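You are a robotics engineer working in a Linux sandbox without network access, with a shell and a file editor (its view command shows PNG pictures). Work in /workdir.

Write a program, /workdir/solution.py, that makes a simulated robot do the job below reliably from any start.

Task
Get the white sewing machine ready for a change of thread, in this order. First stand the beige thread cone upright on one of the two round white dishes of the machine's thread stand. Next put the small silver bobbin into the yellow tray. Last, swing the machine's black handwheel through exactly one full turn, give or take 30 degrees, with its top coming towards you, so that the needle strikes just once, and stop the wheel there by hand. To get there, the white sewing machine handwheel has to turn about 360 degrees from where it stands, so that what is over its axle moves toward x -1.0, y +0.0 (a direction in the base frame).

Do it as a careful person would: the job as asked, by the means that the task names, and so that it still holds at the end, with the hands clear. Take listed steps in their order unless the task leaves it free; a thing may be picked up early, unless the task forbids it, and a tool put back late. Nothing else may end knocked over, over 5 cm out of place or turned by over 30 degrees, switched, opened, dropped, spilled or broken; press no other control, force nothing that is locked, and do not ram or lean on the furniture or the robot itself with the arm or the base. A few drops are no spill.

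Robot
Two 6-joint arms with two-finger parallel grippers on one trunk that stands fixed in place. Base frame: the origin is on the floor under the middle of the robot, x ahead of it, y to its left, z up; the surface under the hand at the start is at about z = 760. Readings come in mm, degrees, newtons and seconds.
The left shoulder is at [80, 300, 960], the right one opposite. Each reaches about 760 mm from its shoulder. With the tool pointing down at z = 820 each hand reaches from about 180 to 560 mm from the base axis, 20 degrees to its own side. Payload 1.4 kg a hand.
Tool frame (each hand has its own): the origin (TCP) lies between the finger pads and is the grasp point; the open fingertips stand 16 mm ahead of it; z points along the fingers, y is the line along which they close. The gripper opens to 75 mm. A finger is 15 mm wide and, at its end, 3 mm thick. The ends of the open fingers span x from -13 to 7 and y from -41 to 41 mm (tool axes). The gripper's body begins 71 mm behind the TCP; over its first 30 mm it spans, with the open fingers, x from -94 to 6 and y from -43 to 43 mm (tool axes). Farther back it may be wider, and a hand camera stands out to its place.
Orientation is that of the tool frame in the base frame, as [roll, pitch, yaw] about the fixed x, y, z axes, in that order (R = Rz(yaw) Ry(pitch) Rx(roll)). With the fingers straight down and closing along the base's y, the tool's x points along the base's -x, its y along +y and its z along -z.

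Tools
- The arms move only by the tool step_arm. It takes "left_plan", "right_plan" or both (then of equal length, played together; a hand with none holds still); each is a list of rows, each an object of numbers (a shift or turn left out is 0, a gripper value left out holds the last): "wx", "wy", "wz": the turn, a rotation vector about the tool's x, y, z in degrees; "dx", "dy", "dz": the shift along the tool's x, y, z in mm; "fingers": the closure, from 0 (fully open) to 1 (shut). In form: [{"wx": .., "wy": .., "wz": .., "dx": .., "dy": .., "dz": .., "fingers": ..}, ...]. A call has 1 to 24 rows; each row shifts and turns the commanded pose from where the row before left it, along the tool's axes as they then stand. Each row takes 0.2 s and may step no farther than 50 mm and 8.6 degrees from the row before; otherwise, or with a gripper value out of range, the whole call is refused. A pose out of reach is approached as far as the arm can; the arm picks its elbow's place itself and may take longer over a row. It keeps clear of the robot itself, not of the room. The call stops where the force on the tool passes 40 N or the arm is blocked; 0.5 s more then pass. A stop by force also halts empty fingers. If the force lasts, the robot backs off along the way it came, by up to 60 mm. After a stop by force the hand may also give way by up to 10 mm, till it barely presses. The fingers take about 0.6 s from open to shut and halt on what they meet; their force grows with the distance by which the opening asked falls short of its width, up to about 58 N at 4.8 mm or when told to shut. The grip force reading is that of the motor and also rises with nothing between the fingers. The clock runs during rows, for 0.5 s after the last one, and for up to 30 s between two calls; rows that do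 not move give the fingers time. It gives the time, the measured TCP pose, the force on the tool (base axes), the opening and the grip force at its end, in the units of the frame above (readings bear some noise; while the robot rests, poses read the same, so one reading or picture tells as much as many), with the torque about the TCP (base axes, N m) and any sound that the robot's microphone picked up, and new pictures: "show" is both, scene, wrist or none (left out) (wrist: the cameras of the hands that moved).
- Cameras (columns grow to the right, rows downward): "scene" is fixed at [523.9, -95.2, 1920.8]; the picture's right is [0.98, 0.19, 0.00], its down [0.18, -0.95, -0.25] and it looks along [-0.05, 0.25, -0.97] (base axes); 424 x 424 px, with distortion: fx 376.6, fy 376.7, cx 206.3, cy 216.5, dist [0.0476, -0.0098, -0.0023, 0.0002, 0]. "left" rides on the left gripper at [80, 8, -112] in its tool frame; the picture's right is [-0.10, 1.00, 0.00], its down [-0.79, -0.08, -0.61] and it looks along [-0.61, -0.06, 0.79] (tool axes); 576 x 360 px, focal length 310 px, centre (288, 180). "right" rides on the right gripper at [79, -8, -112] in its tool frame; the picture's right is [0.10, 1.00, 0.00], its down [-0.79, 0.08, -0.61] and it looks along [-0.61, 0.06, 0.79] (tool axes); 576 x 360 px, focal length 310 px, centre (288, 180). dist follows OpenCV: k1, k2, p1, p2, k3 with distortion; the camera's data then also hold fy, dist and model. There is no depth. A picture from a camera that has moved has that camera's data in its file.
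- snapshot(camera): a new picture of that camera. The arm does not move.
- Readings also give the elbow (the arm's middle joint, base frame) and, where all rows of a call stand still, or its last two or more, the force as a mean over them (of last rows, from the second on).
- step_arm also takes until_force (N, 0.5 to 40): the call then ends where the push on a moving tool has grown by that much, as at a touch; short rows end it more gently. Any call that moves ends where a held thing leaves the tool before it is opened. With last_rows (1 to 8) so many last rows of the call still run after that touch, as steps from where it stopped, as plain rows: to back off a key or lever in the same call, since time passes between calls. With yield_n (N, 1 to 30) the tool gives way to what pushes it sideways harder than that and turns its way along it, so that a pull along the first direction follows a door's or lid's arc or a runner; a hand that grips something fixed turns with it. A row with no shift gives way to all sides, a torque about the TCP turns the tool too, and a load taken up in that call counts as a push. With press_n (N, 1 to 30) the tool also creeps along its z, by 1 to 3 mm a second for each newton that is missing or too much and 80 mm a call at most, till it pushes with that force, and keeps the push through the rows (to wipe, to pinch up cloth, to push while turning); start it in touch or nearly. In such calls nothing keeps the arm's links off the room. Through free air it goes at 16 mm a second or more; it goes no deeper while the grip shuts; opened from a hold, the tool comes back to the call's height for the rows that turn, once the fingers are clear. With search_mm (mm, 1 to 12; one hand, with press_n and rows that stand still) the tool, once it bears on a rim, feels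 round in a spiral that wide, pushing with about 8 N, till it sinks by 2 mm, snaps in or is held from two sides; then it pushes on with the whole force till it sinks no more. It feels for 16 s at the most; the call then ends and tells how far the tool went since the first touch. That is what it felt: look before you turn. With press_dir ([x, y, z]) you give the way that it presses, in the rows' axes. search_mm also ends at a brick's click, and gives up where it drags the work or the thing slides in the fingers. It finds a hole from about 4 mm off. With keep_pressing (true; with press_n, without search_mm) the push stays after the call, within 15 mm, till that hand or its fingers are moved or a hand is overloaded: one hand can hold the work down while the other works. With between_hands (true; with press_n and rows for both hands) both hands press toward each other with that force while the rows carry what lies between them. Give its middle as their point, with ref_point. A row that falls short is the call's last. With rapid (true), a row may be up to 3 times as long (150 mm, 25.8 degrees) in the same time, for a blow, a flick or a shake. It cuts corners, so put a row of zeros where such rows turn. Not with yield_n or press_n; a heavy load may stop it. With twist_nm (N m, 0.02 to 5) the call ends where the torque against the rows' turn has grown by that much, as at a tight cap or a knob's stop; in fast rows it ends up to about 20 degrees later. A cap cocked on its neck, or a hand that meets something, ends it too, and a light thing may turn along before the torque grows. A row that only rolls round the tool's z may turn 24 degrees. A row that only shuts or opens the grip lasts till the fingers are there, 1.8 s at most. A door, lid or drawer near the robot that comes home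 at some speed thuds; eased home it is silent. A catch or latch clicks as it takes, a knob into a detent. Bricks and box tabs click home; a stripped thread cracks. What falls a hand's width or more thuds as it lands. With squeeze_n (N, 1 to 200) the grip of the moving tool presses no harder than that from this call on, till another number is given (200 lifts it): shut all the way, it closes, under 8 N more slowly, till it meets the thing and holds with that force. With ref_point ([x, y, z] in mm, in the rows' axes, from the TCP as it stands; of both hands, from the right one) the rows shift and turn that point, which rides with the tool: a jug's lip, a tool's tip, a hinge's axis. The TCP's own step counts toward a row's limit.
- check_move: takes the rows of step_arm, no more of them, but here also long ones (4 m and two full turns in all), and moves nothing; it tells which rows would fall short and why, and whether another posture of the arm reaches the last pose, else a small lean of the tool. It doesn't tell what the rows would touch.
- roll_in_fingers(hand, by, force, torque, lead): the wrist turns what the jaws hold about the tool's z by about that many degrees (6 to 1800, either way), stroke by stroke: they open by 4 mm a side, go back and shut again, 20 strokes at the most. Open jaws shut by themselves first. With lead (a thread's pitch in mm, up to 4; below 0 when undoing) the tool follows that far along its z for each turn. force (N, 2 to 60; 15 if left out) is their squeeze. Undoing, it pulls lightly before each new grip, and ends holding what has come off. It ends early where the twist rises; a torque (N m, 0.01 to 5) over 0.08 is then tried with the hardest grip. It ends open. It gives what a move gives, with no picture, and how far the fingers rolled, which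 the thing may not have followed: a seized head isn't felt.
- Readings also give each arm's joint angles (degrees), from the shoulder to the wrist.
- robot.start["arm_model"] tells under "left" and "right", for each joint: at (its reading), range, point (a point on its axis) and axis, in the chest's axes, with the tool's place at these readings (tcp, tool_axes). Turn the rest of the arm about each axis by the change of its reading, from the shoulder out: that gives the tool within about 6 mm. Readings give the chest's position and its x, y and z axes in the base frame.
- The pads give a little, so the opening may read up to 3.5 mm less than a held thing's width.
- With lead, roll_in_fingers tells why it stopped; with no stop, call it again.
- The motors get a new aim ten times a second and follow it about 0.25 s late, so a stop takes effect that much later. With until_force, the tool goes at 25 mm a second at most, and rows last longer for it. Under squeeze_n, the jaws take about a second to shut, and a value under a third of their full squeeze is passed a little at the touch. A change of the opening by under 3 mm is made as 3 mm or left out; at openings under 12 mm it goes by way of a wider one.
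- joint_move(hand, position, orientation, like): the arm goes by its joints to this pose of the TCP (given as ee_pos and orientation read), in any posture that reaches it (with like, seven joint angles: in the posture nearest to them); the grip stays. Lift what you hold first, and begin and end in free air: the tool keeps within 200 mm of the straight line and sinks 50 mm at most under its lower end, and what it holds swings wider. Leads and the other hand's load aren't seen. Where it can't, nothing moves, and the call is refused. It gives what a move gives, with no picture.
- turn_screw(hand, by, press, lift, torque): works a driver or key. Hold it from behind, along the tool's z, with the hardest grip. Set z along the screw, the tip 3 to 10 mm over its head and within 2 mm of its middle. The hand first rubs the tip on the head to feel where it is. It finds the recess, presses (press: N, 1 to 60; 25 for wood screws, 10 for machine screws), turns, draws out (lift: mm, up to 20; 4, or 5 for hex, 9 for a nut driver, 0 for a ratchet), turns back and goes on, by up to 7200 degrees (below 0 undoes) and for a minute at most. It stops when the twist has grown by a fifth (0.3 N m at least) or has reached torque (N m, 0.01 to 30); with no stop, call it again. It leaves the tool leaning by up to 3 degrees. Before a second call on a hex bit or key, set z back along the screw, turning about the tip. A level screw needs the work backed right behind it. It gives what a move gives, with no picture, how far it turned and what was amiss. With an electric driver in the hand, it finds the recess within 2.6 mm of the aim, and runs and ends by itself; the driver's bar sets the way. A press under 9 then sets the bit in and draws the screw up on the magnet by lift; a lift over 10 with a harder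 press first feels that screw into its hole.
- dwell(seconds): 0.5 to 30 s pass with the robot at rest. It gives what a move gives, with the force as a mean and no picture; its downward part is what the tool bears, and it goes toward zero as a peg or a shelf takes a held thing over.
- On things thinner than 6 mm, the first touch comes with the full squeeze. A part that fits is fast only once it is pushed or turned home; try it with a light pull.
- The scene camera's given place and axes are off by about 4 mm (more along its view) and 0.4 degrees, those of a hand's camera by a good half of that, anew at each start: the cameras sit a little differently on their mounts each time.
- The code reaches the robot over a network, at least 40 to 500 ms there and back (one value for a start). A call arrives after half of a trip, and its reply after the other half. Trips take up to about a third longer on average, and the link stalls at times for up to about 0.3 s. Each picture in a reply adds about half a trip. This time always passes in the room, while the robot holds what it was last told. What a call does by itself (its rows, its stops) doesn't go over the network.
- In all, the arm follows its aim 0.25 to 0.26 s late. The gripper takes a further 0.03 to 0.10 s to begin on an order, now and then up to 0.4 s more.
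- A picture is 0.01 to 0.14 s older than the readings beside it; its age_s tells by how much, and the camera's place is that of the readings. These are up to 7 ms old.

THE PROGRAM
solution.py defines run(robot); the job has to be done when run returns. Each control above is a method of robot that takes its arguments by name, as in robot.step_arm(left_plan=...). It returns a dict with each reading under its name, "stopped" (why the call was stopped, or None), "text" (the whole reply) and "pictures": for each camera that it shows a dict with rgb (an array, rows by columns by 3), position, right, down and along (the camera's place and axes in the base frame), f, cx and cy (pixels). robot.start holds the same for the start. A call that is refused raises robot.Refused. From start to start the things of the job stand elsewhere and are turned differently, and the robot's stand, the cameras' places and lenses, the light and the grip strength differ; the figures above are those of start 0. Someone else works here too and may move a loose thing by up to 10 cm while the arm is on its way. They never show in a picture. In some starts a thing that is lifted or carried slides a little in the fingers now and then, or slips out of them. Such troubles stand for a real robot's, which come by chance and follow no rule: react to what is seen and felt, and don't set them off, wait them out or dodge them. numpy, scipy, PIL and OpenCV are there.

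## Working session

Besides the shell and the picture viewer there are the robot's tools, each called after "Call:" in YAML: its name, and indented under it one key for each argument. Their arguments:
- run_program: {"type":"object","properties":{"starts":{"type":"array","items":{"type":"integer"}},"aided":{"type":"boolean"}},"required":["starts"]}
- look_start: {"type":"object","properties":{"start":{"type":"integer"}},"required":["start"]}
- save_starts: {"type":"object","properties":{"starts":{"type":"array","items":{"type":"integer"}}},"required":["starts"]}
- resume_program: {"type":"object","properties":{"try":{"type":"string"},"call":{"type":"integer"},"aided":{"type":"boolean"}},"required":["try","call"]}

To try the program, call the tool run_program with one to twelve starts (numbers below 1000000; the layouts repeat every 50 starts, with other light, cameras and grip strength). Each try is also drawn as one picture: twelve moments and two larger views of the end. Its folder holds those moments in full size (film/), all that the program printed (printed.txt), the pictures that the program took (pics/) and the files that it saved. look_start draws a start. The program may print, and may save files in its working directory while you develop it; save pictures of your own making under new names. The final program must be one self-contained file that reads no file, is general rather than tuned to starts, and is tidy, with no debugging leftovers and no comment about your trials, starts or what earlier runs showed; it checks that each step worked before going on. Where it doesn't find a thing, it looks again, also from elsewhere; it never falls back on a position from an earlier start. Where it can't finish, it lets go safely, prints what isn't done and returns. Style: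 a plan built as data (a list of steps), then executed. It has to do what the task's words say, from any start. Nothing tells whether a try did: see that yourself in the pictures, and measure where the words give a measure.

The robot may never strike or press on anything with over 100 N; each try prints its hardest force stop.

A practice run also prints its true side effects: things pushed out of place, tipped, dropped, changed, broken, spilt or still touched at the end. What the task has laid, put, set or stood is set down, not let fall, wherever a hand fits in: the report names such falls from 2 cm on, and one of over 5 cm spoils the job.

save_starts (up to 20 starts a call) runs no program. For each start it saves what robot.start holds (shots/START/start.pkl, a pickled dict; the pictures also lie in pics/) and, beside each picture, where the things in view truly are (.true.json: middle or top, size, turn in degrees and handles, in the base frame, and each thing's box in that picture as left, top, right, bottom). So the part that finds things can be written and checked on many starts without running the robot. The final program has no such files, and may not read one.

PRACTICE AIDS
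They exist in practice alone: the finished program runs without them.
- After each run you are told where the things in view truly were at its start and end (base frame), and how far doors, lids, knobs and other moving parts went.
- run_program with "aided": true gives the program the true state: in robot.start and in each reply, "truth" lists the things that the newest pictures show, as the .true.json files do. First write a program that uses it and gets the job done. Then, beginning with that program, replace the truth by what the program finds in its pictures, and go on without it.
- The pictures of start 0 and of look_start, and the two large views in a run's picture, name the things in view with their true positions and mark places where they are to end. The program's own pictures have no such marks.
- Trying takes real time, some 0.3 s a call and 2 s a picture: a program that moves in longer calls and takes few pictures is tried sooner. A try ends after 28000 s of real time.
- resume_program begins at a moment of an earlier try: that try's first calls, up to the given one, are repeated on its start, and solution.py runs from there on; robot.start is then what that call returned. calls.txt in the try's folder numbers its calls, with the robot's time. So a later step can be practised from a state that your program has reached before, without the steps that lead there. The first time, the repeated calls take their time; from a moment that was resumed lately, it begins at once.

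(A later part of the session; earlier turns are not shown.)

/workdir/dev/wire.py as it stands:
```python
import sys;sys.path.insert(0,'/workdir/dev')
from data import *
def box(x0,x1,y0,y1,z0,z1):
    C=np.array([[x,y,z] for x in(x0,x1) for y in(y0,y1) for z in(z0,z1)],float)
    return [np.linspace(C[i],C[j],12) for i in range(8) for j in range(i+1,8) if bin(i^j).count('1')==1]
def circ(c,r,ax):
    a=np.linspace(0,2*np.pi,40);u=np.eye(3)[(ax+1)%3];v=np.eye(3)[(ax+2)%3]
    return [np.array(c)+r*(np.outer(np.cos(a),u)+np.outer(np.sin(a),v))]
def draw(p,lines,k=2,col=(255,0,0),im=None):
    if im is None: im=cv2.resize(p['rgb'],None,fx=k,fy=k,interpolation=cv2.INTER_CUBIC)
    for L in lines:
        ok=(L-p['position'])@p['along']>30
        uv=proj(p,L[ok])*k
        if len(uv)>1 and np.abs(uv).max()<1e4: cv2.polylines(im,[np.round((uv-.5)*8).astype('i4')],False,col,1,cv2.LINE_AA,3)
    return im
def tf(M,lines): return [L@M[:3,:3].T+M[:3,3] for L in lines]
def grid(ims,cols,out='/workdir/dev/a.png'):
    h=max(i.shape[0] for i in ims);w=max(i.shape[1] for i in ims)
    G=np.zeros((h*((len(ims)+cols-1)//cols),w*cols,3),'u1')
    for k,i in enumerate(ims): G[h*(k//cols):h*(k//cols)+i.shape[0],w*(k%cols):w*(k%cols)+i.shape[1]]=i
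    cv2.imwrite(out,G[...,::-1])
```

Call:
run_program:
  starts: [251,252,254,255,257,259,260]
  aided: true

```text
start 251: the program ran to its end; ended at 227 s after 134 calls; force stops 0; side effects: none; picture: runs/033_start251/film.png
truly, at the start (base frame, mm): thread cone middle [484.0, -125.0, 853.0], turned 68.0 degrees; white sewing machine thread stand top [715.0, -70.0, 966.0], turned -90.0 degrees; bobbin middle [336.0, 5.0, 785.0], turned 83.0 degrees; finished tray top [277.0, 237.0, 783.0], turned -113.0 degrees; white sewing machine handwheel middle [485.0, 101.0, 1005.0], turned to -0.0 degrees (shut 0.0, open 360.0); thread cone middle [330.0, -320.0, 845.0], turned 177.0 degrees; oil can middle [450.0, -450.0, 853.0], turned 130.0 degrees; seam tape roll middle [500.0, -330.0, 766.0], turned 90.0 degrees; parts tray middle [277.0, 237.0, 789.0], turned -113.0 degrees; white sewing machine bobbin cover middle [485.0, 403.0, 799.0], slid to 0.0 (shut 0.0, open 70.0); white sewing machine reverse lever middle [407.0, 198.0, 855.0], turned to 0.0 degrees (shut 0.0, open 30.0); white sewing machine stitch dial middle [415.0, 185.0, 930.0], turned to 90.0 degrees (shut 0.0, open 180.0); white sewing machine foot lifter middle [446.0, 565.0, 912.0], turned to -0.0 degrees (shut 0.0, open 60.0); thread cone middle [650.0, -350.0, 833.0], turned 27.0 degrees; thread cone middle [630.0, -470.0, 833.0], turned -179.0 degrees; cross screwdriver middle [670.0, -265.0, 772.0], turned -180.0 degrees
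truly, at the end (base frame, mm): thread cone middle [720.0, -162.0, 1039.0], turned 87.0 degrees; white sewing machine thread stand top [715.0, -70.0, 966.0], turned -90.0 degrees; bobbin middle [270.0, 236.0, 789.0], turned 77.0 degrees; finished tray top [273.0, 233.0, 783.0], turned -112.0 degrees; white sewing machine handwheel middle [485.0, 101.0, 1005.0], turned to 366.0 degrees (shut 0.0, open 360.0); thread cone middle [330.0, -320.0, 845.0], turned 177.0 degrees; oil can middle [450.0, -450.0, 853.0], turned 130.0 degrees; seam tape roll middle [500.0, -330.0, 766.0], turned 90.0 degrees; parts tray middle [273.0, 233.0, 789.0], turned -112.0 degrees; notepad middle [370.0, -590.0, 764.0], turned 100.0 degrees; white sewing machine stitch dial middle [415.0, 185.0, 930.0], turned to 90.0 degrees (shut 0.0, open 180.0); white sewing machine reverse lever middle [407.0, 198.0, 855.0], turned to 0.0 degrees (shut 0.0, open 30.0); thread cone middle [650.0, -350.0, 833.0], turned 27.0 degrees; thread cone middle [630.0, -470.0, 833.0], turned -179.0 degrees
truly, parts that move: white sewing machine handwheel turns from 0 (shut) to 360 (open) degrees: -0 at the start, -0 to 366 on the way, 366 at the end; white sewing machine bobbin cover slides from 0 (shut) to 70 (open) mm: 0 at the start, 0 to 0 on the way, 0 at the end; white sewing machine reverse lever turns from 0 (shut) to 30 (open) degrees: 0 at the start, 0 to 0 on the way, 0 at the end; white sewing machine stitch dial turns from 0 (shut) to 180 (open) degrees: 90 at the start, 90 to 90 on the way, 90 at the end; white sewing machine foot lifter turns from 0 (shut) to 60 (open) degrees: -0 at the start, -0 to -0 on the way, -0 at the end; white sewing machine table power switch turns from 0 (shut) to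 90 (open) degrees: 0 at the start, 0 to 0 on the way, 0 at the end
Done.

start 252: the program ran to its end; ended at 265 s after 140 calls; force stops 0; side effects: none; picture: runs/033_start252/film.png
truly, at the start (base frame, mm): thread cone middle [430.0, -60.0, 853.0], turned -173.0 degrees; white sewing machine thread stand top [715.0, -70.0, 966.0], turned -90.0 degrees; bobbin middle [335.0, -99.0, 785.0], turned 130.0 degrees; finished tray top [290.0, 73.0, 783.0], turned 104.0 degrees; white sewing machine handwheel middle [485.0, 101.0, 1005.0], turned to -0.0 degrees (shut 0.0, open 360.0); thread cone middle [330.0, -320.0, 845.0], turned 177.0 degrees; oil can middle [450.0, -450.0, 853.0], turned 130.0 degrees; seam tape roll middle [500.0, -330.0, 766.0], turned 90.0 degrees; white sewing machine bobbin cover middle [485.0, 403.0, 799.0], slid to 0.0 (shut 0.0, open 70.0); white sewing machine reverse lever middle [407.0, 198.0, 855.0], turned to 0.0 degrees (shut 0.0, open 30.0); white sewing machine stitch dial middle [415.0, 185.0, 930.0], turned to 90.0 degrees (shut 0.0, open 180.0); white sewing machine foot lifter middle [446.0, 565.0, 912.0], turned to -0.0 degrees (shut 0.0, open 60.0); thread cone middle [650.0, -350.0, 833.0], turned 27.0 degrees; thread cone middle [630.0, -470.0, 833.0], turned -179.0 degrees; cross screwdriver middle [670.0, -265.0, 772.0], turned -180.0 degrees; notepad middle [370.0, -590.0, 764.0], turned 100.0 degrees
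truly, at the end (base frame, mm): thread cone middle [719.0, -155.0, 1039.0], turned -147.0 degrees; white sewing machine thread stand top [715.0, -70.0, 966.0], turned -90.0 degrees; bobbin middle [292.0, 76.0, 789.0], turned 129.0 degrees; finished tray top [290.0, 73.0, 783.0], turned 104.0 degrees; white sewing machine handwheel middle [485.0, 101.0, 1005.0], turned to 357.6 degrees (shut 0.0, open 360.0); thread cone middle [330.0, -320.0, 845.0], turned 177.0 degrees; oil can middle [450.0, -450.0, 853.0], turned 130.0 degrees; white sewing machine foot lifter middle [446.0, 565.0, 912.0], turned to -0.0 degrees (shut 0.0, open 60.0); seam tape roll middle [500.0, -330.0, 766.0], turned 90.0 degrees; notepad middle [370.0, -590.0, 764.0], turned 100.0 degrees; white sewing machine stitch dial middle [415.0, 185.0, 930.0], turned to 90.0 degrees (shut 0.0, open 180.0); white sewing machine bobbin cover middle [485.0, 403.0, 799.0], slid to 0.0 (shut 0.0, open 70.0); white sewing machine reverse lever middle [407.0, 198.0, 855.0], turned to 0.0 degrees (shut 0.0, open 30.0); thread cone middle [650.0, -350.0, 833.0], turned 27.0 degrees; thread cone middle [630.0, -470.0, 833.0], turned -179.0 degrees
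truly, parts that move: white sewing machine handwheel turns from 0 (shut) to 360 (open) degrees: -0 at the start, -0 to 357.7 on the way, 357.6 at the end; white sewing machine bobbin cover slides from 0 (shut) to 70 (open) mm: 0 at the start, 0 to 0 on the way, 0 at the end; white sewing machine reverse lever turns from 0 (shut) to 30 (open) degrees: 0 at the start, 0 to 0 on the way, 0 at the end; white sewing machine stitch dial turns from 0 (shut) to 180 (open) degrees: 90 at the start, 90 to 90 on the way, 90 at the end; white sewing machine foot lifter turns from 0 (shut) to 60 (open) degrees: -0 at the start, -0 to -0 on the way, -0 at the end; white sewing machine table power switch turns from 0 (shut) to 90 (open) degrees: 0 at the start, 0 to 0 on the way, 0 at the end; white sewing machine presser foot slides from 0 (shut) to 18 (open) mm: -0 at the start, -0 to -0 on the way, -0 at the end
Done.

start 254: the program ran to its end; ended at 240 s after 150 calls; force stops 0; side effects: none; picture: runs/033_start254/film.png
truly, at the start (base frame, mm): thread cone middle [587.0, -164.0, 853.0], turned 12.0 degrees; white sewing machine thread stand top [765.0, -120.0, 966.0], turned -90.0 degrees; bobbin middle [414.0, -47.0, 785.0], turned -147.0 degrees; finished tray top [329.0, 151.0, 783.0], turned -78.0 degrees; white sewing machine handwheel middle [535.0, 51.0, 1005.0], turned to -0.0 degrees (shut 0.0, open 360.0); thread cone middle [380.0, -370.0, 845.0], turned 177.0 degrees; seam tape roll middle [550.0, -380.0, 766.0], turned 90.0 degrees; parts tray middle [329.0, 151.0, 789.0], turned -78.0 degrees; oil can middle [500.0, -500.0, 853.0], turned 130.0 degrees; white sewing machine reverse lever middle [457.0, 148.0, 855.0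], turned to 0.0 degrees (shut 0.0, open 30.0); thread cone middle [700.0, -400.0, 833.0], turned 27.0 degrees; white sewing machine stitch dial middle [465.0, 135.0, 930.0], turned to 90.0 degrees (shut 0.0, open 180.0); white sewing machine bobbin cover middle [535.0, 353.0, 799.0], slid to 0.0 (shut 0.0, open 70.0); cross screwdriver middle [720.0, -315.0, 772.0], turned -180.0 degrees; white sewing machine foot lifter middle [496.0, 515.0, 912.0], turned to -0.0 degrees (shut 0.0, open 60.0); thread cone middle [680.0, -520.0, 833.0], turned -179.0 degrees
truly, at the end (base frame, mm): thread cone middle [775.0, -208.0, 1039.0], turned 12.0 degrees; white sewing machine thread stand top [765.0, -120.0, 966.0], turned -90.0 degrees; bobbin middle [320.0, 159.0, 789.0], turned -63.0 degrees; finished tray top [327.0, 157.0, 783.0], turned -79.0 degrees; white sewing machine handwheel middle [535.0, 51.0, 1005.0], turned to 358.6 degrees (shut 0.0, open 360.0); thread cone middle [380.0, -370.0, 845.0], turned 177.0 degrees; white sewing machine foot lifter middle [496.0, 515.0, 912.0], turned to -0.0 degrees (shut 0.0, open 60.0); oil can middle [500.0, -500.0, 853.0], turned 130.0 degrees; parts tray middle [327.0, 157.0, 789.0], turned -79.0 degrees; seam tape roll middle [550.0, -380.0, 766.0], turned 90.0 degrees; white sewing machine stitch dial middle [465.0, 135.0, 930.0], turned to 90.0 degrees (shut 0.0, open 180.0); white sewing machine bobbin cover middle [535.0, 353.0, 799.0], slid to 0.0 (shut 0.0, open 70.0); white sewing machine reverse lever middle [457.0, 148.0, 855.0], turned to 0.0 degrees (shut 0.0, open 30.0); notepad middle [420.0, -640.0, 764.0], turned 100.0 degrees
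truly, parts that move: white sewing machine handwheel turns from 0 (shut) to 360 (open) degrees: -0 at the start, -0 to 358.6 on the way, 358.6 at the end; white sewing machine reverse lever turns from 0 (shut) to 30 (open) degrees: 0 at the start, 0 to 0 on the way, 0 at the end; white sewing machine stitch dial turns from 0 (shut) to 180 (open) degrees: 90 at the start, 90 to 90 on the way, 90 at the end; white sewing machine bobbin cover slides from 0 (shut) to 70 (open) mm: 0 at the start, 0 to 0 on the way, 0 at the end; white sewing machine foot lifter turns from 0 (shut) to 60 (open) degrees: -0 at the start, -0 to -0 on the way, -0 at the end; white sewing machine presser foot slides from 0 (shut) to 18 (open) mm: -0 at the start, -0 to -0 on the way, -0 at the end
pick up the bobbin: the bobbin is not where it seemed to be
Done.

start 255: the program ran to its end; ended at 284 s after 175 calls; force stops 1, the hardest at 40 N; side effects: none; picture: runs/033_start255/film.png
truly, at the start (base frame, mm): thread cone middle [574.0, -66.0, 853.0], turned 26.0 degrees; white sewing machine thread stand top [715.0, -70.0, 966.0], turned -90.0 degrees; bobbin middle [425.0, 9.0, 785.0], turned -89.0 degrees; finished tray top [265.0, 192.0, 783.0], turned -91.0 degrees; white sewing machine handwheel middle [485.0, 101.0, 1005.0], turned to -0.0 degrees (shut 0.0, open 360.0); thread cone middle [330.0, -320.0, 845.0], turned 177.0 degrees; oil can middle [450.0, -450.0, 853.0], turned 130.0 degrees; seam tape roll middle [500.0, -330.0, 766.0], turned 90.0 degrees; parts tray middle [265.0, 192.0, 789.0], turned -91.0 degrees; white sewing machine reverse lever middle [407.0, 198.0, 855.0], turned to 0.0 degrees (shut 0.0, open 30.0); white sewing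 machine bobbin cover middle [485.0, 403.0, 799.0], slid to 0.0 (shut 0.0, open 70.0); white sewing machine stitch dial middle [415.0, 185.0, 930.0], turned to 90.0 degrees (shut 0.0, open 180.0); white sewing machine foot lifter middle [446.0, 565.0, 912.0], turned to -0.0 degrees (shut 0.0, open 60.0); thread cone middle [650.0, -350.0, 833.0], turned 27.0 degrees; thread cone middle [630.0, -470.0, 833.0], turned -179.0 degrees; cross screwdriver middle [670.0, -265.0, 772.0], turned -180.0 degrees
truly, at the end (base frame, mm): thread cone middle [713.0, -153.0, 1039.0], turned 21.0 degrees; white sewing machine thread stand top [715.0, -70.0, 966.0], turned -90.0 degrees; bobbin middle [269.0, 200.0, 789.0], turned 2.0 degrees; finished tray top [268.0, 195.0, 783.0], turned -91.0 degrees; white sewing machine handwheel middle [485.0, 101.0, 1005.0], turned to 360.6 degrees (shut 0.0, open 360.0); thread cone middle [330.0, -320.0, 845.0], turned 177.0 degrees; oil can middle [450.0, -450.0, 853.0], turned 130.0 degrees; white sewing machine foot lifter middle [446.0, 565.0, 912.0], turned to -0.0 degrees (shut 0.0, open 60.0); seam tape roll middle [500.0, -330.0, 766.0], turned 90.0 degrees; parts tray middle [268.0, 195.0, 789.0], turned -91.0 degrees; white sewing machine stitch dial middle [415.0, 185.0, 930.0], turned to 90.0 degrees (shut 0.0, open 180.0); white sewing machine presser foot middle [493.0, 510.0, 831.0], slid to -0.0 (shut 0.0, open 18.0); notepad middle [370.0, -590.0, 764.0], turned 100.0 degrees; white sewing machine reverse lever middle [407.0, 198.0, 855.0], turned to 0.0 degrees (shut 0.0, open 30.0); white sewing machine bobbin cover middle [485.0, 403.0, 799.0], slid to 0.0 (shut 0.0, open 70.0); thread cone middle [650.0, -350.0,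 833.0], turned 27.0 degrees
truly, parts that move: white sewing machine handwheel turns from 0 (shut) to 360 (open) degrees: -0 at the start, -0 to 360.6 on the way, 360.6 at the end; white sewing machine reverse lever turns from 0 (shut) to 30 (open) degrees: 0 at the start, 0 to 0 on the way, 0 at the end; white sewing machine bobbin cover slides from 0 (shut) to 70 (open) mm: 0 at the start, 0 to 0 on the way, 0 at the end; white sewing machine stitch dial turns from 0 (shut) to 180 (open) degrees: 90 at the start, 90 to 90 on the way, 90 at the end; white sewing machine foot lifter turns from 0 (shut) to 60 (open) degrees: -0 at the start, -0 to -0 on the way, -0 at the end; white sewing machine presser foot slides from 0 (shut) to 18 (open) mm: -0 at the start, -0 to -0 on the way, -0 at the end; white sewing machine table power switch turns from 0 (shut) to 90 (open) degrees: 0 at the start, 0 to 0 on the way, 0 at the end
pick up the bobbin: the bobbin is not where it seemed to be
pick up the bobbin: stopped in row 3 (left hand): the force on the tool passed its limit at 40 N (the readings are from after the stop); the commanded pose is now the measured one
Done.

start 257: the program ran to its end; ended at 291 s after 159 calls; force stops 0; side effects: none; picture: runs/033_start257/film.png
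truly, at the start (base frame, mm): thread cone middle [559.0, -127.0, 853.0], turned 92.0 degrees; white sewing machine thread stand top [715.0, -70.0, 966.0], turned -90.0 degrees; bobbin middle [321.0, -71.0, 785.0], turned -71.0 degrees; finished tray top [277.0, 146.0, 783.0], turned -89.0 degrees; white sewing machine handwheel middle [485.0, 101.0, 1005.0], turned to -0.0 degrees (shut 0.0, open 360.0); thread cone middle [330.0, -320.0, 845.0], turned 177.0 degrees; oil can middle [450.0, -450.0, 853.0], turned 130.0 degrees; seam tape roll middle [500.0, -330.0, 766.0], turned 90.0 degrees; white sewing machine bobbin cover middle [485.0, 403.0, 799.0], slid to 0.0 (shut 0.0, open 70.0); white sewing machine reverse lever middle [407.0, 198.0, 855.0], turned to 0.0 degrees (shut 0.0, open 30.0); white sewing machine stitch dial middle [415.0, 185.0, 930.0], turned to 90.0 degrees (shut 0.0, open 180.0); white sewing machine foot lifter middle [446.0, 565.0, 912.0], turned to -0.0 degrees (shut 0.0, open 60.0); parts tray middle [277.0, 146.0, 789.0], turned -89.0 degrees; thread cone middle [650.0, -350.0, 833.0], turned 27.0 degrees; thread cone middle [630.0, -470.0, 833.0], turned -179.0 degrees; cross screwdriver middle [670.0, -265.0, 772.0], turned -180.0 degrees
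truly, at the end (base frame, mm): thread cone middle [715.0, -152.0, 1039.0], turned 102.0 degrees; white sewing machine thread stand top [715.0, -70.0, 966.0], turned -90.0 degrees; bobbin middle [277.0, 149.0, 789.0], turned -45.0 degrees; finished tray top [277.0, 146.0, 783.0], turned -89.0 degrees; white sewing machine handwheel middle [485.0, 101.0, 1005.0], turned to 364.9 degrees (shut 0.0, open 360.0); thread cone middle [330.0, -320.0, 845.0], turned 177.0 degrees; oil can middle [450.0, -450.0, 853.0], turned 130.0 degrees; white sewing machine foot lifter middle [446.0, 565.0, 912.0], turned to -0.0 degrees (shut 0.0, open 60.0); seam tape roll middle [500.0, -330.0, 766.0], turned 90.0 degrees; notepad middle [370.0, -590.0, 764.0], turned 100.0 degrees; white sewing machine stitch dial middle [415.0, 185.0, 930.0], turned to 90.0 degrees (shut 0.0, open 180.0); white sewing machine bobbin cover middle [485.0, 403.0, 799.0], slid to 0.0 (shut 0.0, open 70.0); white sewing machine reverse lever middle [407.0, 198.0, 855.0], turned to 0.0 degrees (shut 0.0, open 30.0); parts tray middle [277.0, 146.0, 789.0], turned -89.0 degrees; thread cone middle [650.0, -350.0, 833.0], turned 27.0 degrees; thread cone middle [630.0, -470.0, 833.0], turned -179.0 degrees
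truly, parts that move: white sewing machine handwheel turns from 0 (shut) to 360 (open) degrees: -0 at the start, -0 to 364.9 on the way, 364.9 at the end; white sewing machine bobbin cover slides from 0 (shut) to 70 (open) mm: 0 at the start, 0 to 0 on the way, 0 at the end; white sewing machine reverse lever turns from 0 (shut) to 30 (open) degrees: 0 at the start, 0 to 0 on the way, 0 at the end; white sewing machine stitch dial turns from 0 (shut) to 180 (open) degrees: 90 at the start, 90 to 90 on the way, 90 at the end; white sewing machine foot lifter turns from 0 (shut) to 60 (open) degrees: -0 at the start, -0 to -0 on the way, -0 at the end; white sewing machine table power switch turns from 0 (shut) to 90 (open) degrees: 0 at the start, 0 to 0 on the way, 0 at the end
pick up the bobbin: the bobbin is not where it seemed to be
lay the bobbin in the tray: the left arm fell short
Done.

start 259: the program ran to its end; ended at 211 s after 136 calls; force stops 0; side effects: none; picture: runs/033_start259/film.png
truly, at the start (base frame, mm): thread cone middle [595.0, 8.0, 853.0], turned 39.0 degrees; white sewing machine thread stand top [765.0, -120.0, 966.0], turned -90.0 degrees; bobbin middle [333.0, -103.0, 785.0], turned 13.0 degrees; finished tray top [331.0, 97.0, 783.0], turned -69.0 degrees; white sewing machine handwheel middle [535.0, 51.0, 1005.0], turned to -0.0 degrees (shut 0.0, open 360.0); seam tape roll middle [550.0, -380.0, 766.0], turned 90.0 degrees; thread cone middle [380.0, -370.0, 845.0], turned 177.0 degrees; oil can middle [500.0, -500.0, 853.0], turned 130.0 degrees; white sewing machine reverse lever middle [457.0, 148.0, 855.0], turned to 0.0 degrees (shut 0.0, open 30.0); thread cone middle [700.0, -400.0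, 833.0], turned 27.0 degrees; parts tray middle [331.0, 97.0, 789.0], turned -69.0 degrees; white sewing machine stitch dial middle [465.0, 135.0, 930.0], turned to 90.0 degrees (shut 0.0, open 180.0); white sewing machine bobbin cover middle [535.0, 353.0, 799.0], slid to 0.0 (shut 0.0, open 70.0); cross screwdriver middle [720.0, -315.0, 772.0], turned -180.0 degrees; white sewing machine foot lifter middle [496.0, 515.0, 912.0], turned to -0.0 degrees (shut 0.0, open 60.0); thread cone middle [680.0, -520.0, 833.0], turned -179.0 degrees
truly, at the end (base frame, mm): thread cone middle [768.0, -203.0, 1039.0], turned -11.0 degrees; white sewing machine thread stand top [765.0, -120.0, 966.0], turned -90.0 degrees; bobbin middle [333.0, 96.0, 789.0], turned 85.0 degrees; finished tray top [331.0, 97.0, 783.0], turned -69.0 degrees; white sewing machine handwheel middle [535.0, 51.0, 1005.0], turned to 358.5 degrees (shut 0.0, open 360.0); thread cone middle [380.0, -370.0, 845.0], turned 177.0 degrees; white sewing machine foot lifter middle [496.0, 515.0, 912.0], turned to -0.0 degrees (shut 0.0, open 60.0); oil can middle [500.0, -500.0, 853.0], turned 130.0 degrees; white sewing machine presser foot middle [543.0, 460.0, 831.0], slid to -0.0 (shut 0.0, open 18.0); white sewing machine stitch dial middle [465.0, 135.0, 930.0], turned to 90.0 degrees (shut 0.0, open 180.0); white sewing machine bobbin cover middle [535.0, 353.0, 799.0], slid to 0.0 (shut 0.0, open 70.0); seam tape roll middle [550.0, -380.0, 766.0], turned 90.0 degrees; white sewing machine reverse lever middle [457.0, 148.0, 855.0], turned to 0.0 degrees (shut 0.0, open 30.0); parts tray middle [331.0, 97.0, 789.0], turned -69.0 degrees; notepad middle [420.0, -640.0, 764.0], turned 100.0 degrees
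truly, parts that move: white sewing machine handwheel turns from 0 (shut) to 360 (open) degrees: -0 at the start, -0 to 358.5 on the way, 358.5 at the end; white sewing machine reverse lever turns from 0 (shut) to 30 (open) degrees: 0 at the start, 0 to 0 on the way, 0 at the end; white sewing machine stitch dial turns from 0 (shut) to 180 (open) degrees: 90 at the start, 90 to 90 on the way, 90 at the end; white sewing machine bobbin cover slides from 0 (shut) to 70 (open) mm: 0 at the start, 0 to 0 on the way, 0 at the end; white sewing machine foot lifter turns from 0 (shut) to 60 (open) degrees: -0 at the start, -0 to -0 on the way, -0 at the end; white sewing machine presser foot slides from 0 (shut) to 18 (open) mm: -0 at the start, -0 to -0 on the way, -0 at the end; white sewing machine table power switch turns from 0 (shut) to 90 (open) degrees: 0 at the start, 0 to 0 on the way, 0 at the end
Done.

start 260: the program ran to its end; ended at 192 s after 131 calls; force stops 0; side effects: none; picture: runs/033_start260/film.png
truly, at the start (base frame, mm): thread cone middle [615.0, -115.0, 853.0], turned 38.0 degrees; white sewing machine thread stand top [765.0, -120.0, 966.0], turned -90.0 degrees; bobbin middle [411.0, -34.0, 785.0], turned -111.0 degrees; finished tray top [330.0, 55.0, 783.0], turned -88.0 degrees; white sewing machine handwheel middle [535.0, 51.0, 1005.0], turned to -0.0 degrees (shut 0.0, open 360.0); thread cone middle [380.0, -370.0, 845.0], turned 177.0 degrees; seam tape roll middle [550.0, -380.0, 766.0], turned 90.0 degrees; oil can middle [500.0, -500.0, 853.0], turned 130.0 degrees; white sewing machine reverse lever middle [457.0, 148.0, 855.0], turned to 0.0 degrees (shut 0.0, open 30.0); thread cone middle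 [700.0, -400.0, 833.0], turned 27.0 degrees; white sewing machine stitch dial middle [465.0, 135.0, 930.0], turned to 90.0 degrees (shut 0.0, open 180.0); cross screwdriver middle [720.0, -315.0, 772.0], turned -180.0 degrees; parts tray middle [330.0, 55.0, 789.0], turned -88.0 degrees; thread cone middle [680.0, -520.0, 833.0], turned -179.0 degrees; notepad middle [420.0, -640.0, 764.0], turned 100.0 degrees; thread cone middle [870.0, -400.0, 845.0], turned -143.0 degrees
truly, at the end (base frame, mm): thread cone middle [760.0, -203.0, 1039.0], turned 39.0 degrees; white sewing machine thread stand top [765.0, -120.0, 966.0], turned -90.0 degrees; bobbin middle [333.0, 47.0, 789.0], turned -80.0 degrees; finished tray top [329.0, 49.0, 783.0], turned -88.0 degrees; white sewing machine handwheel middle [535.0, 51.0, 1005.0], turned to 357.3 degrees (shut 0.0, open 360.0); thread cone middle [380.0, -370.0, 845.0], turned 177.0 degrees; white sewing machine stitch dial middle [465.0, 135.0, 930.0], turned to 90.0 degrees (shut 0.0, open 180.0); white sewing machine reverse lever middle [457.0, 148.0, 855.0], turned to 0.0 degrees (shut 0.0, open 30.0); oil can middle [500.0, -500.0, 853.0], turned 130.0 degrees; parts tray middle [329.0, 49.0, 789.0], turned -88.0 degrees; seam tape roll middle [550.0, -380.0, 766.0], turned 90.0 degrees; notepad middle [420.0, -640.0, 764.0], turned 100.0 degrees
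truly, parts that move: white sewing machine handwheel turns from 0 (shut) to 360 (open) degrees: -0 at the start, -0.1 to 357.3 on the way, 357.3 at the end; white sewing machine reverse lever turns from 0 (shut) to 30 (open) degrees: 0 at the start, 0 to 0 on the way, 0 at the end; white sewing machine stitch dial turns from 0 (shut) to 180 (open) degrees: 90 at the start, 90 to 90 on the way, 90 at the end; white sewing machine table power switch turns from 0 (shut) to 90 (open) degrees: 0 at the start, 0 to 0 on the way, 0 at the end
Done.
```

```bash
cd /workdir; python dev/t_sum.py 033; cat dev/t_sl.py; cat dev/t_pic.py; cat dev/logs.py
```

```text
251 maxF 16@98 cg r1.23 pl 0.57 down[7, 0, 3] | bg 0.60 left -50.0 80.0 0.78 0.76 0.81 T(1 -0 z0 g2) down[2, 0, 1] | cr 0.69 r strokes 16 N11 T3.6 unmarked 5 est 366 true [366.0]
252 maxF 17@30 cg r1.22 CONE GRIPPED unseen@19 CONE HELD unseen@23 CONE HELD unseen@23 pl 0.49 down[0, 1, 5] | bg 0.70 right 40.0 80.0 0.53 0.72 0.71 T(-8 2 z-2 g-7) 0.55 T(-2 1 z-2 g-7) down[2, 4, 5] | cr 0.69 r strokes 16 N11 T3.5 unmarked 5 est 357 true [357.6]
254 maxF 14@82 cg r1.04 pl 0.44 down[5, 0, 7] | bg 0.65 right 40.0 70.0 0.19 TROUBLE@42 the bobbin is not where it seemed to be | bg 0.65 left -50.0 70.0 0.79 0.75 0.71 T(2 -1 z-2 g-3) down[0, -1, 3] | cr 0.69 r strokes 19 N12 T3.2 unmarked 7 est 358 true [358.6]
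255 maxF 18@61 stops [62] cg r1.22 pl 0.64 down[4, 0, 3] | bg 0.70 left -40.0 80.0 0.83 0.16 TROUBLE@47 the bobbin is not where it seemed to be | bg 0.41 left 40.0 60.0 0.57 0.61 TROUBLE@62 stopped in row 3 (left hand): the force on th | bg 0.35 right 50.0 60.0 0.76 0.63 0.73 T(-8 -2 z-1 g-2) 0.68 T(0 1 z-0 g-0) down[2, 4, 0] | cr 0.69 r strokes 16 N11 T2.9 unmarked 4 est 361 true [360.6]
257 maxF 16@125 cg r1.22 pl 0.62 down[6, 3, 4] | bg 0.70 right 40.0 80.0 0.77 0.20 TROUBLE@48 the bobbin is not where it seemed to be | bg 0.69 left -60.0 80.0 0.78 0.81 0.82 T(-5 -1 z-2 g-4) 0.83 T(-2 0 z-1 g-5) down[1, 0, 6] TROUBLE@106 the left arm fell short | cr 0.69 r strokes 15 N11 T3.4 unmarked 4 est 364 true [364.9]
259 maxF 17@26 cg r0.97 pl 0.46 down[6, 3, 7] | bg 0.70 left -60.0 80.0 0.80 0.82 0.78 T(0 -0 z-1 g-1) down[0, -2, 3] | cr 0.69 r strokes 15 N11 T3.3 unmarked 6 est 359 true [358.5]
260 maxF 15@98 cg r1.04 pl 0.47 down[3, 2, 3] | bg 0.70 left -40.0 80.0 0.82 0.62 0.70 T(-0 0 z-0 g2) down[1, -1, 0] | cr 0.69 r strokes 15 N11 T3.1 unmarked 4 est 357 true [357.3]
from logs import *
run,start,a,b,hand=int(sys.argv[1]),sys.argv[2],int(sys.argv[3]),int(sys.argv[4]),sys.argv[5]
name_=sys.argv[6] if len(sys.argv)>6 else 'thread cone'
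for name,log,notes in logs(run):
    if name.endswith('start'+start):
        r={}
        for i,(c,kw,rep) in enumerate(log):
            r.update(rep)
            if a<=i<=b:
                t=[np.round(x['centre'],0) for x in rep.get('truth',[]) if x['name']==name_ and abs(x['centre'][1])<330]
                print(i,c,len(kw.get(hand+'_plan',[])),'t%.1f'%r['time'],np.array(r[hand+'_ee_pos']),'op%.1f'%r[hand+'_opening'],'gf%.1f'%r[hand+'_grasp_force'],np.array(r[hand+'_ft_force']),t,(rep.get('stopped') or '')[:40],rep.get('sound',''))
from logs import *
run=int(sys.argv[1]);ims=[]
for a in sys.argv[2:]:
    s,ii=a.split(':')
    name,log,notes=[x for x in [(f.split('/')[-2],*pickle.load(open(f,'rb'))) for f in glob.glob(f'/workdir/runs/{run:03d}_start{s}/log.pkl')]][0]
    for i in map(int,ii.split(',')):
        while not log[i][2].get('pictures'): i-=1
        for cam,p in log[i][2]['pictures'].items():
            im=p['rgb'].copy();cv2.putText(im,f'{s}:{i}',(5,20),0,.6,(255,0,255),2);ims.append(im)
grid(ims,3 if len(ims)>4 else 2)
import sys,glob,pickle;sys.path[:0]=['/workdir/dev']
from wire import *
import S
from S import *
np.set_printoptions(precision=1,suppress=True,linewidth=170)
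def logs(*runs):
    for n in runs:
        for f in sorted(glob.glob(f'/workdir/runs/{n:03d}_*/log.pkl')): yield (f.split('/')[-2],*pickle.load(open(f,'rb')))
def tool(r,h):
    ro,pi,ya=r[h+'_orientation'];return shift(r[h+'_ee_pos'])@turn(2,ya)@turn(1,pi)@turn(0,ro)
def joints(r,h): return np.array(r[h+'_joint angles'])[[0,1,3,4,5,6]]
def view_at(log,i,cam,fix=None):
    while cam not in (log[i][2].get('pictures') or {}): i-=1
    r={}
    for k in range(i+1): r.update(log[k][2])
    v=View(log[i][2]['pictures'][cam])
    if fix is not None: v.pose=v.pose@fix
    for h in HANDS:
        if h==cam: v.covered|=v.shape_mask([apply(tool(r,h),x) for x in gripper_shapes(r[h+'_opening'])],8)
        elif cam=='scene': v.covered|=v.ball_mask(*arm_balls(h,joints(r,h),r[h+'_opening']))
    return v,r
def overlay(v,items,k=1,col=(255,0,0)):
    im=cv2.resize(v.rgb.astype('u1'),None,fx=k,fy=k,interpolation=cv2.INTER_CUBIC)
    for parts,pose in items:
        if pose is None: continue
        for x,y in (v.project(apply(pose,silhouette(v,parts,pose)[0]))+.5)*k-.5:
            if 0<=x<im.shape[1]-1 and 0<=y<im.shape[0]-1: im[int(round(y)),int(round(x))]=col
    return im
def truth(r,name): return [x for x in r.get('truth',[]) if x['name']==name]
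def show(v):
    if v is None or isinstance(v,(str,bool,np.bool_)): return str(v)
    if np.shape(v)==(4,4): v=v[:3,3]
    v=np.asarray(v,float)
    return ('%.2f'%v if abs(v)<2 else '%.1f'%v) if v.ndim==0 else '['+' '.join(show(x) for x in v)+']'
def story(log,notes,only=None):
    for i,tag,kw in notes:
        if only and not any(tag.startswith(o) for o in only): continue
        print(i,'%.0fs'%log[i][2].get('time',-1),tag,*[f'{k}={show(v)}' for k,v in kw.items() if k not in('hand','fixes','M')])
if __name__=='__main__':
    for name,log,notes in logs(*[int(a) for a in sys.argv[1:] if a.isdigit()]):
        print('==',name);story(log,notes,[a for a in sys.argv[1:] if not a.isdigit()])
```

```bash
cd /workdir; python dev/t_sl.py 033 255 40 68 left bobbin; python dev/logs.py 033 bobbin stock TROUBLE | sed -n '/255/,/257/p'; python dev/t_pic.py 033 255:44,47,54,58,61,65
```

```text
40 snapshot 0 t65.0 [ 162.7  475.5 1029.6] op75.1 gf0.1 [0.2 0.8 1.1] [array([425.,   9., 785.])]  
41 step_arm 24 t72.3 [240.1 126.1 964.8] op75.1 gf0.0 [-3.9  4.5 -2. ] [array([425.,   9., 785.])]  
42 step_arm 16 t76.1 [412.1  15.1 869.8] op75.1 gf0.0 [-5.3  3.9 -0.7] [array([425.,   9., 785.])]  
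43 step_arm 1 t77.0 [411.5  15.7 868.8] op56.0 gf0.1 [-5.7  3.1  0.1] [array([425.,   9., 785.])]  
44 snapshot 0 t77.0 [411.5  15.7 868.8] op56.0 gf0.1 [-5.7  3.1  0.1] [array([425.,   9., 785.])]  
45 step_arm 6 t79.1 [418.7  -0.2 839.5] op56.0 gf0.1 [-6.5  5.4 -0.7] [array([513.,  24., 785.])]  
46 step_arm 2 t80.1 [419.6  -3.3 835.6] op56.0 gf0.2 [-4.4  4.7  0.8] [array([513.,  24., 785.])]  
47 snapshot 0 t80.1 [419.6  -3.3 835.6] op56.0 gf0.2 [-4.4  4.7  0.8] [array([513.,  24., 785.])]  
48 step_arm 2 t81.3 [420.3  -3.5 835.1] op56.0 gf0.0 [ 2.5 -2.3  0.3] [array([513.,  24., 785.])]  
49 step_arm 6 t83.0 [412.8  14.4 859.6] op56.0 gf0.0 [ 3.4 -3.  -0.5] [array([513.,  24., 785.])]  
50 snapshot 0 t83.0 [412.8  14.4 859.6] op56.0 gf0.0 [ 3.4 -3.  -0.5] [array([513.,  24., 785.])]  
51 step_arm 24 t90.1 [240.5 288.3 975.6] op56.0 gf0.1 [-0.7 -0.9  0.8] [array([513.,  24., 785.])]  
52 step_arm 19 t94.5 [ 161.1  476.  1029.1] op56.0 gf0.0 [ 0.  -1.6 -1.3] [array([513.,  24., 785.])]  
53 snapshot 0 t94.5 [ 161.1  476.  1029.1] op56.0 gf0.0 [ 0.  -1.6 -1.3] [array([513.,  24., 785.])]  
54 step_arm 24 t102.4 [339.2  68.2 991.7] op56.0 gf0.0 [-4.9  6.4 -4. ] [array([513.,  24., 785.])]  
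55 step_arm 17 t106.4 [484.5  -3.7 860.8] op56.0 gf0.0 [-10.1   9.8  -1.2] [array([513.,  24., 785.])]  
56 step_arm 1 t107.1 [484.5  -3.8 861. ] op56.0 gf0.0 [-6.2  5.4 -0.7] [array([513.,  24., 785.])]  
57 step_arm 1 t107.9 [485.3  -1.6 857.5] op56.0 gf0.1 [-1.7  0.8 -0.3] [array([513.,  24., 785.])]  
58 snapshot 0 t107.9 [485.3  -1.6 857.5] op56.0 gf0.1 [-1.7  0.8 -0.3] [array([513.,  24., 785.])]  
59 step_arm 8 t110.5 [495.7  -9.9 834.2] op56.0 gf0.0 [-8.7  7.8 -1.5] [array([513.,  24., 785.])]  
60 snapshot 0 t110.5 [495.7  -9.9 834.2] op56.0 gf0.0 [-8.7  7.8 -1.5] [array([513.,  24., 785.])]  
61 step_arm 4 t112.1 [513.2 -13.7 821. ] op56.0 gf0.0 [-13.3  12.6  -1.7] [array([513.,  24., 785.])]  
62 step_arm 3 t113.3 [511.4 -10.  800.3] op56.0 gf0.3 [ 8.4 -7.8  2.2] [array([513.,  24., 785.])] stopped in row 3 (left hand): the force  
63 step_arm 1 t114.1 [511.3 -12.  807.5] op56.0 gf0.1 [ 8.3 -8.   1.8] [array([513.,  24., 785.])]  
64 step_arm 12 t117.1 [482.2   3.  856.7] op56.0 gf0.0 [ 5.3 -4.4  0. ] [array([513.,  24., 785.])]  
65 snapshot 0 t117.1 [482.2   3.  856.7] op56.0 gf0.0 [ 5.3 -4.4  0. ] [array([513.,  24., 785.])]  
66 step_arm 24 t124.2 [ 316.7  209.2 1077. ] op56.0 gf0.1 [ 3.1 -2.4  3.3] [array([513.,  24., 785.])]  
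67 step_arm 24 t129.5 [ 161.   476.5 1041.7] op56.0 gf0.0 [-0.4 -2.7 -2.5] [array([513.,  24., 785.])]  
68 snapshot 0 t129.5 [ 161.   476.5 1041.7] op56.0 gf0.0 [-0.4 -2.7 -2.5] [array([513.,  24., 785.])]  
== 033_start255
1 -1s bobbin leads scores=[0.87 0.16 0.32 0.30 0.28] best=[425.7 7.6 780.0]
1 -1s stock cone=[575.9 -67.4 780.0] tray=[265.1 190.1 781.0] bobbin=[425.7 7.6 780.0]
4 -1s bobbin leads scores=[0.86 0.29 0.28 0.28 0.02] best=[424.2 6.9 780.0]
4 -1s stock cone=[574.3 -68.0 780.0] tray=[263.6 189.5 781.0] bobbin=[424.2 6.9 780.0]
40 -1s bobbin leads scores=[0.86 0.29 0.29 0.27 0.27] best=[424.2 6.9 780.0]
40 -1s stock cone=[715.0 -154.6 966.1] tray=[263.6 189.5 781.0] bobbin=[424.2 6.9 780.0]
40 -1s bobbin grip best=0.70 choice=left -40.0 80.0
44 -1s bobbin seen guess=[424.2 6.9 780.0] seen=[425.9 -8.6 790.5] scores=[0.83] reach=45.0 doubt=16.0
47 -1s bobbin seen guess=[425.9 -8.6 790.5] seen=[410.4 6.7 789.7] scores=[0.16] reach=18.0 doubt=12.0
47 -1s TROUBLE name=pick up the bobbin what=the bobbin is not where it seemed to be
50 -1s bobbin leads scores=[0.32 0.31 0.31 0.30 0.28] best=[527.5 68.4 780.0]
50 -1s stock cone=[714.7 -154.6 966.1] tray=None bobbin=None
53 -1s bobbin leads scores=[0.82 0.29 0.28 0.27 0.27] best=[512.8 22.5 780.0]
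53 -1s stock cone=[715.0 -154.7 966.1] tray=[263.6 189.4 780.9] bobbin=[512.8 22.5 780.0]
53 -1s bobbin grip best=0.41 choice=left 40.0 60.0
58 -1s bobbin seen guess=[512.8 22.5 780.0] seen=[511.1 2.4 793.3] scores=[0.57] reach=45.0 doubt=16.0
60 -1s bobbin seen guess=[511.1 2.4 793.3] seen=[512.3 -1.43 793.8] scores=[0.61] reach=18.0 doubt=12.0
62 113s TROUBLE name=pick up the bobbin what=stopped in row 3 (left hand): the force on the tool passed its limit at 40 N (the readings are from after the stop); the commanded pose is now the measured one
65 -1s bobbin leads scores=[0.42 0.32 0.30 0.28 0.28] best=[529.3 85.0 780.0]
65 -1s stock cone=[714.9 -154.7 966.1] tray=None bobbin=[529.3 85.0 780.0]
68 -1s bobbin leads scores=[0.82 0.28 0.28 0.27 0.27] best=[512.8 22.5 780.0]
68 -1s stock cone=[715.0 -154.7 966.1] tray=[263.5 189.4 780.9] bobbin=[512.8 22.5 780.0]
68 -1s bobbin grip best=0.35 choice=right 50.0 60.0
72 -1s bobbin seen guess=[512.8 22.5 780.0] seen=[520.8 38.8 773.5] scores=[0.76] reach=45.0 doubt=16.0
75 -1s bobbin seen guess=[520.8 38.8 773.5] seen=[515.7 28.3 782.7] scores=[0.63] reach=18.0 doubt=12.0
84 -1s bobbin seen guess=[513.2 24.8 784.8] seen=[515.3 25.8 783.6] scores=[0.73] reach=18.0 doubt=4.0
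97 -1s bobbin seen guess=[516.2 26.9 782.9] seen=[516.4 26.3 782.8] scores=[0.68] reach=18.0 doubt=4.0
98 164s bobbin gripped opening=24.9
123 -1s bobbin leads scores=[0.90 0.30 0.29 0.27 0.27] best=[267.8 198.4 780.0]
123 -1s stock cone=[714.8 -154.6 966.1] tray=[266.0 192.8 781.1] bobbin=[267.8 198.4 780.0]
175 -1s bobbin leads scores=[0.89 0.30 0.30 0.27 0.27] best=[267.7 198.4 780.0]
175 -1s stock cone=[714.8 -154.6 966.1] tray=[266.0 192.8 781.0] bobbin=[267.7 198.4 780.0]
== 033_start257
```

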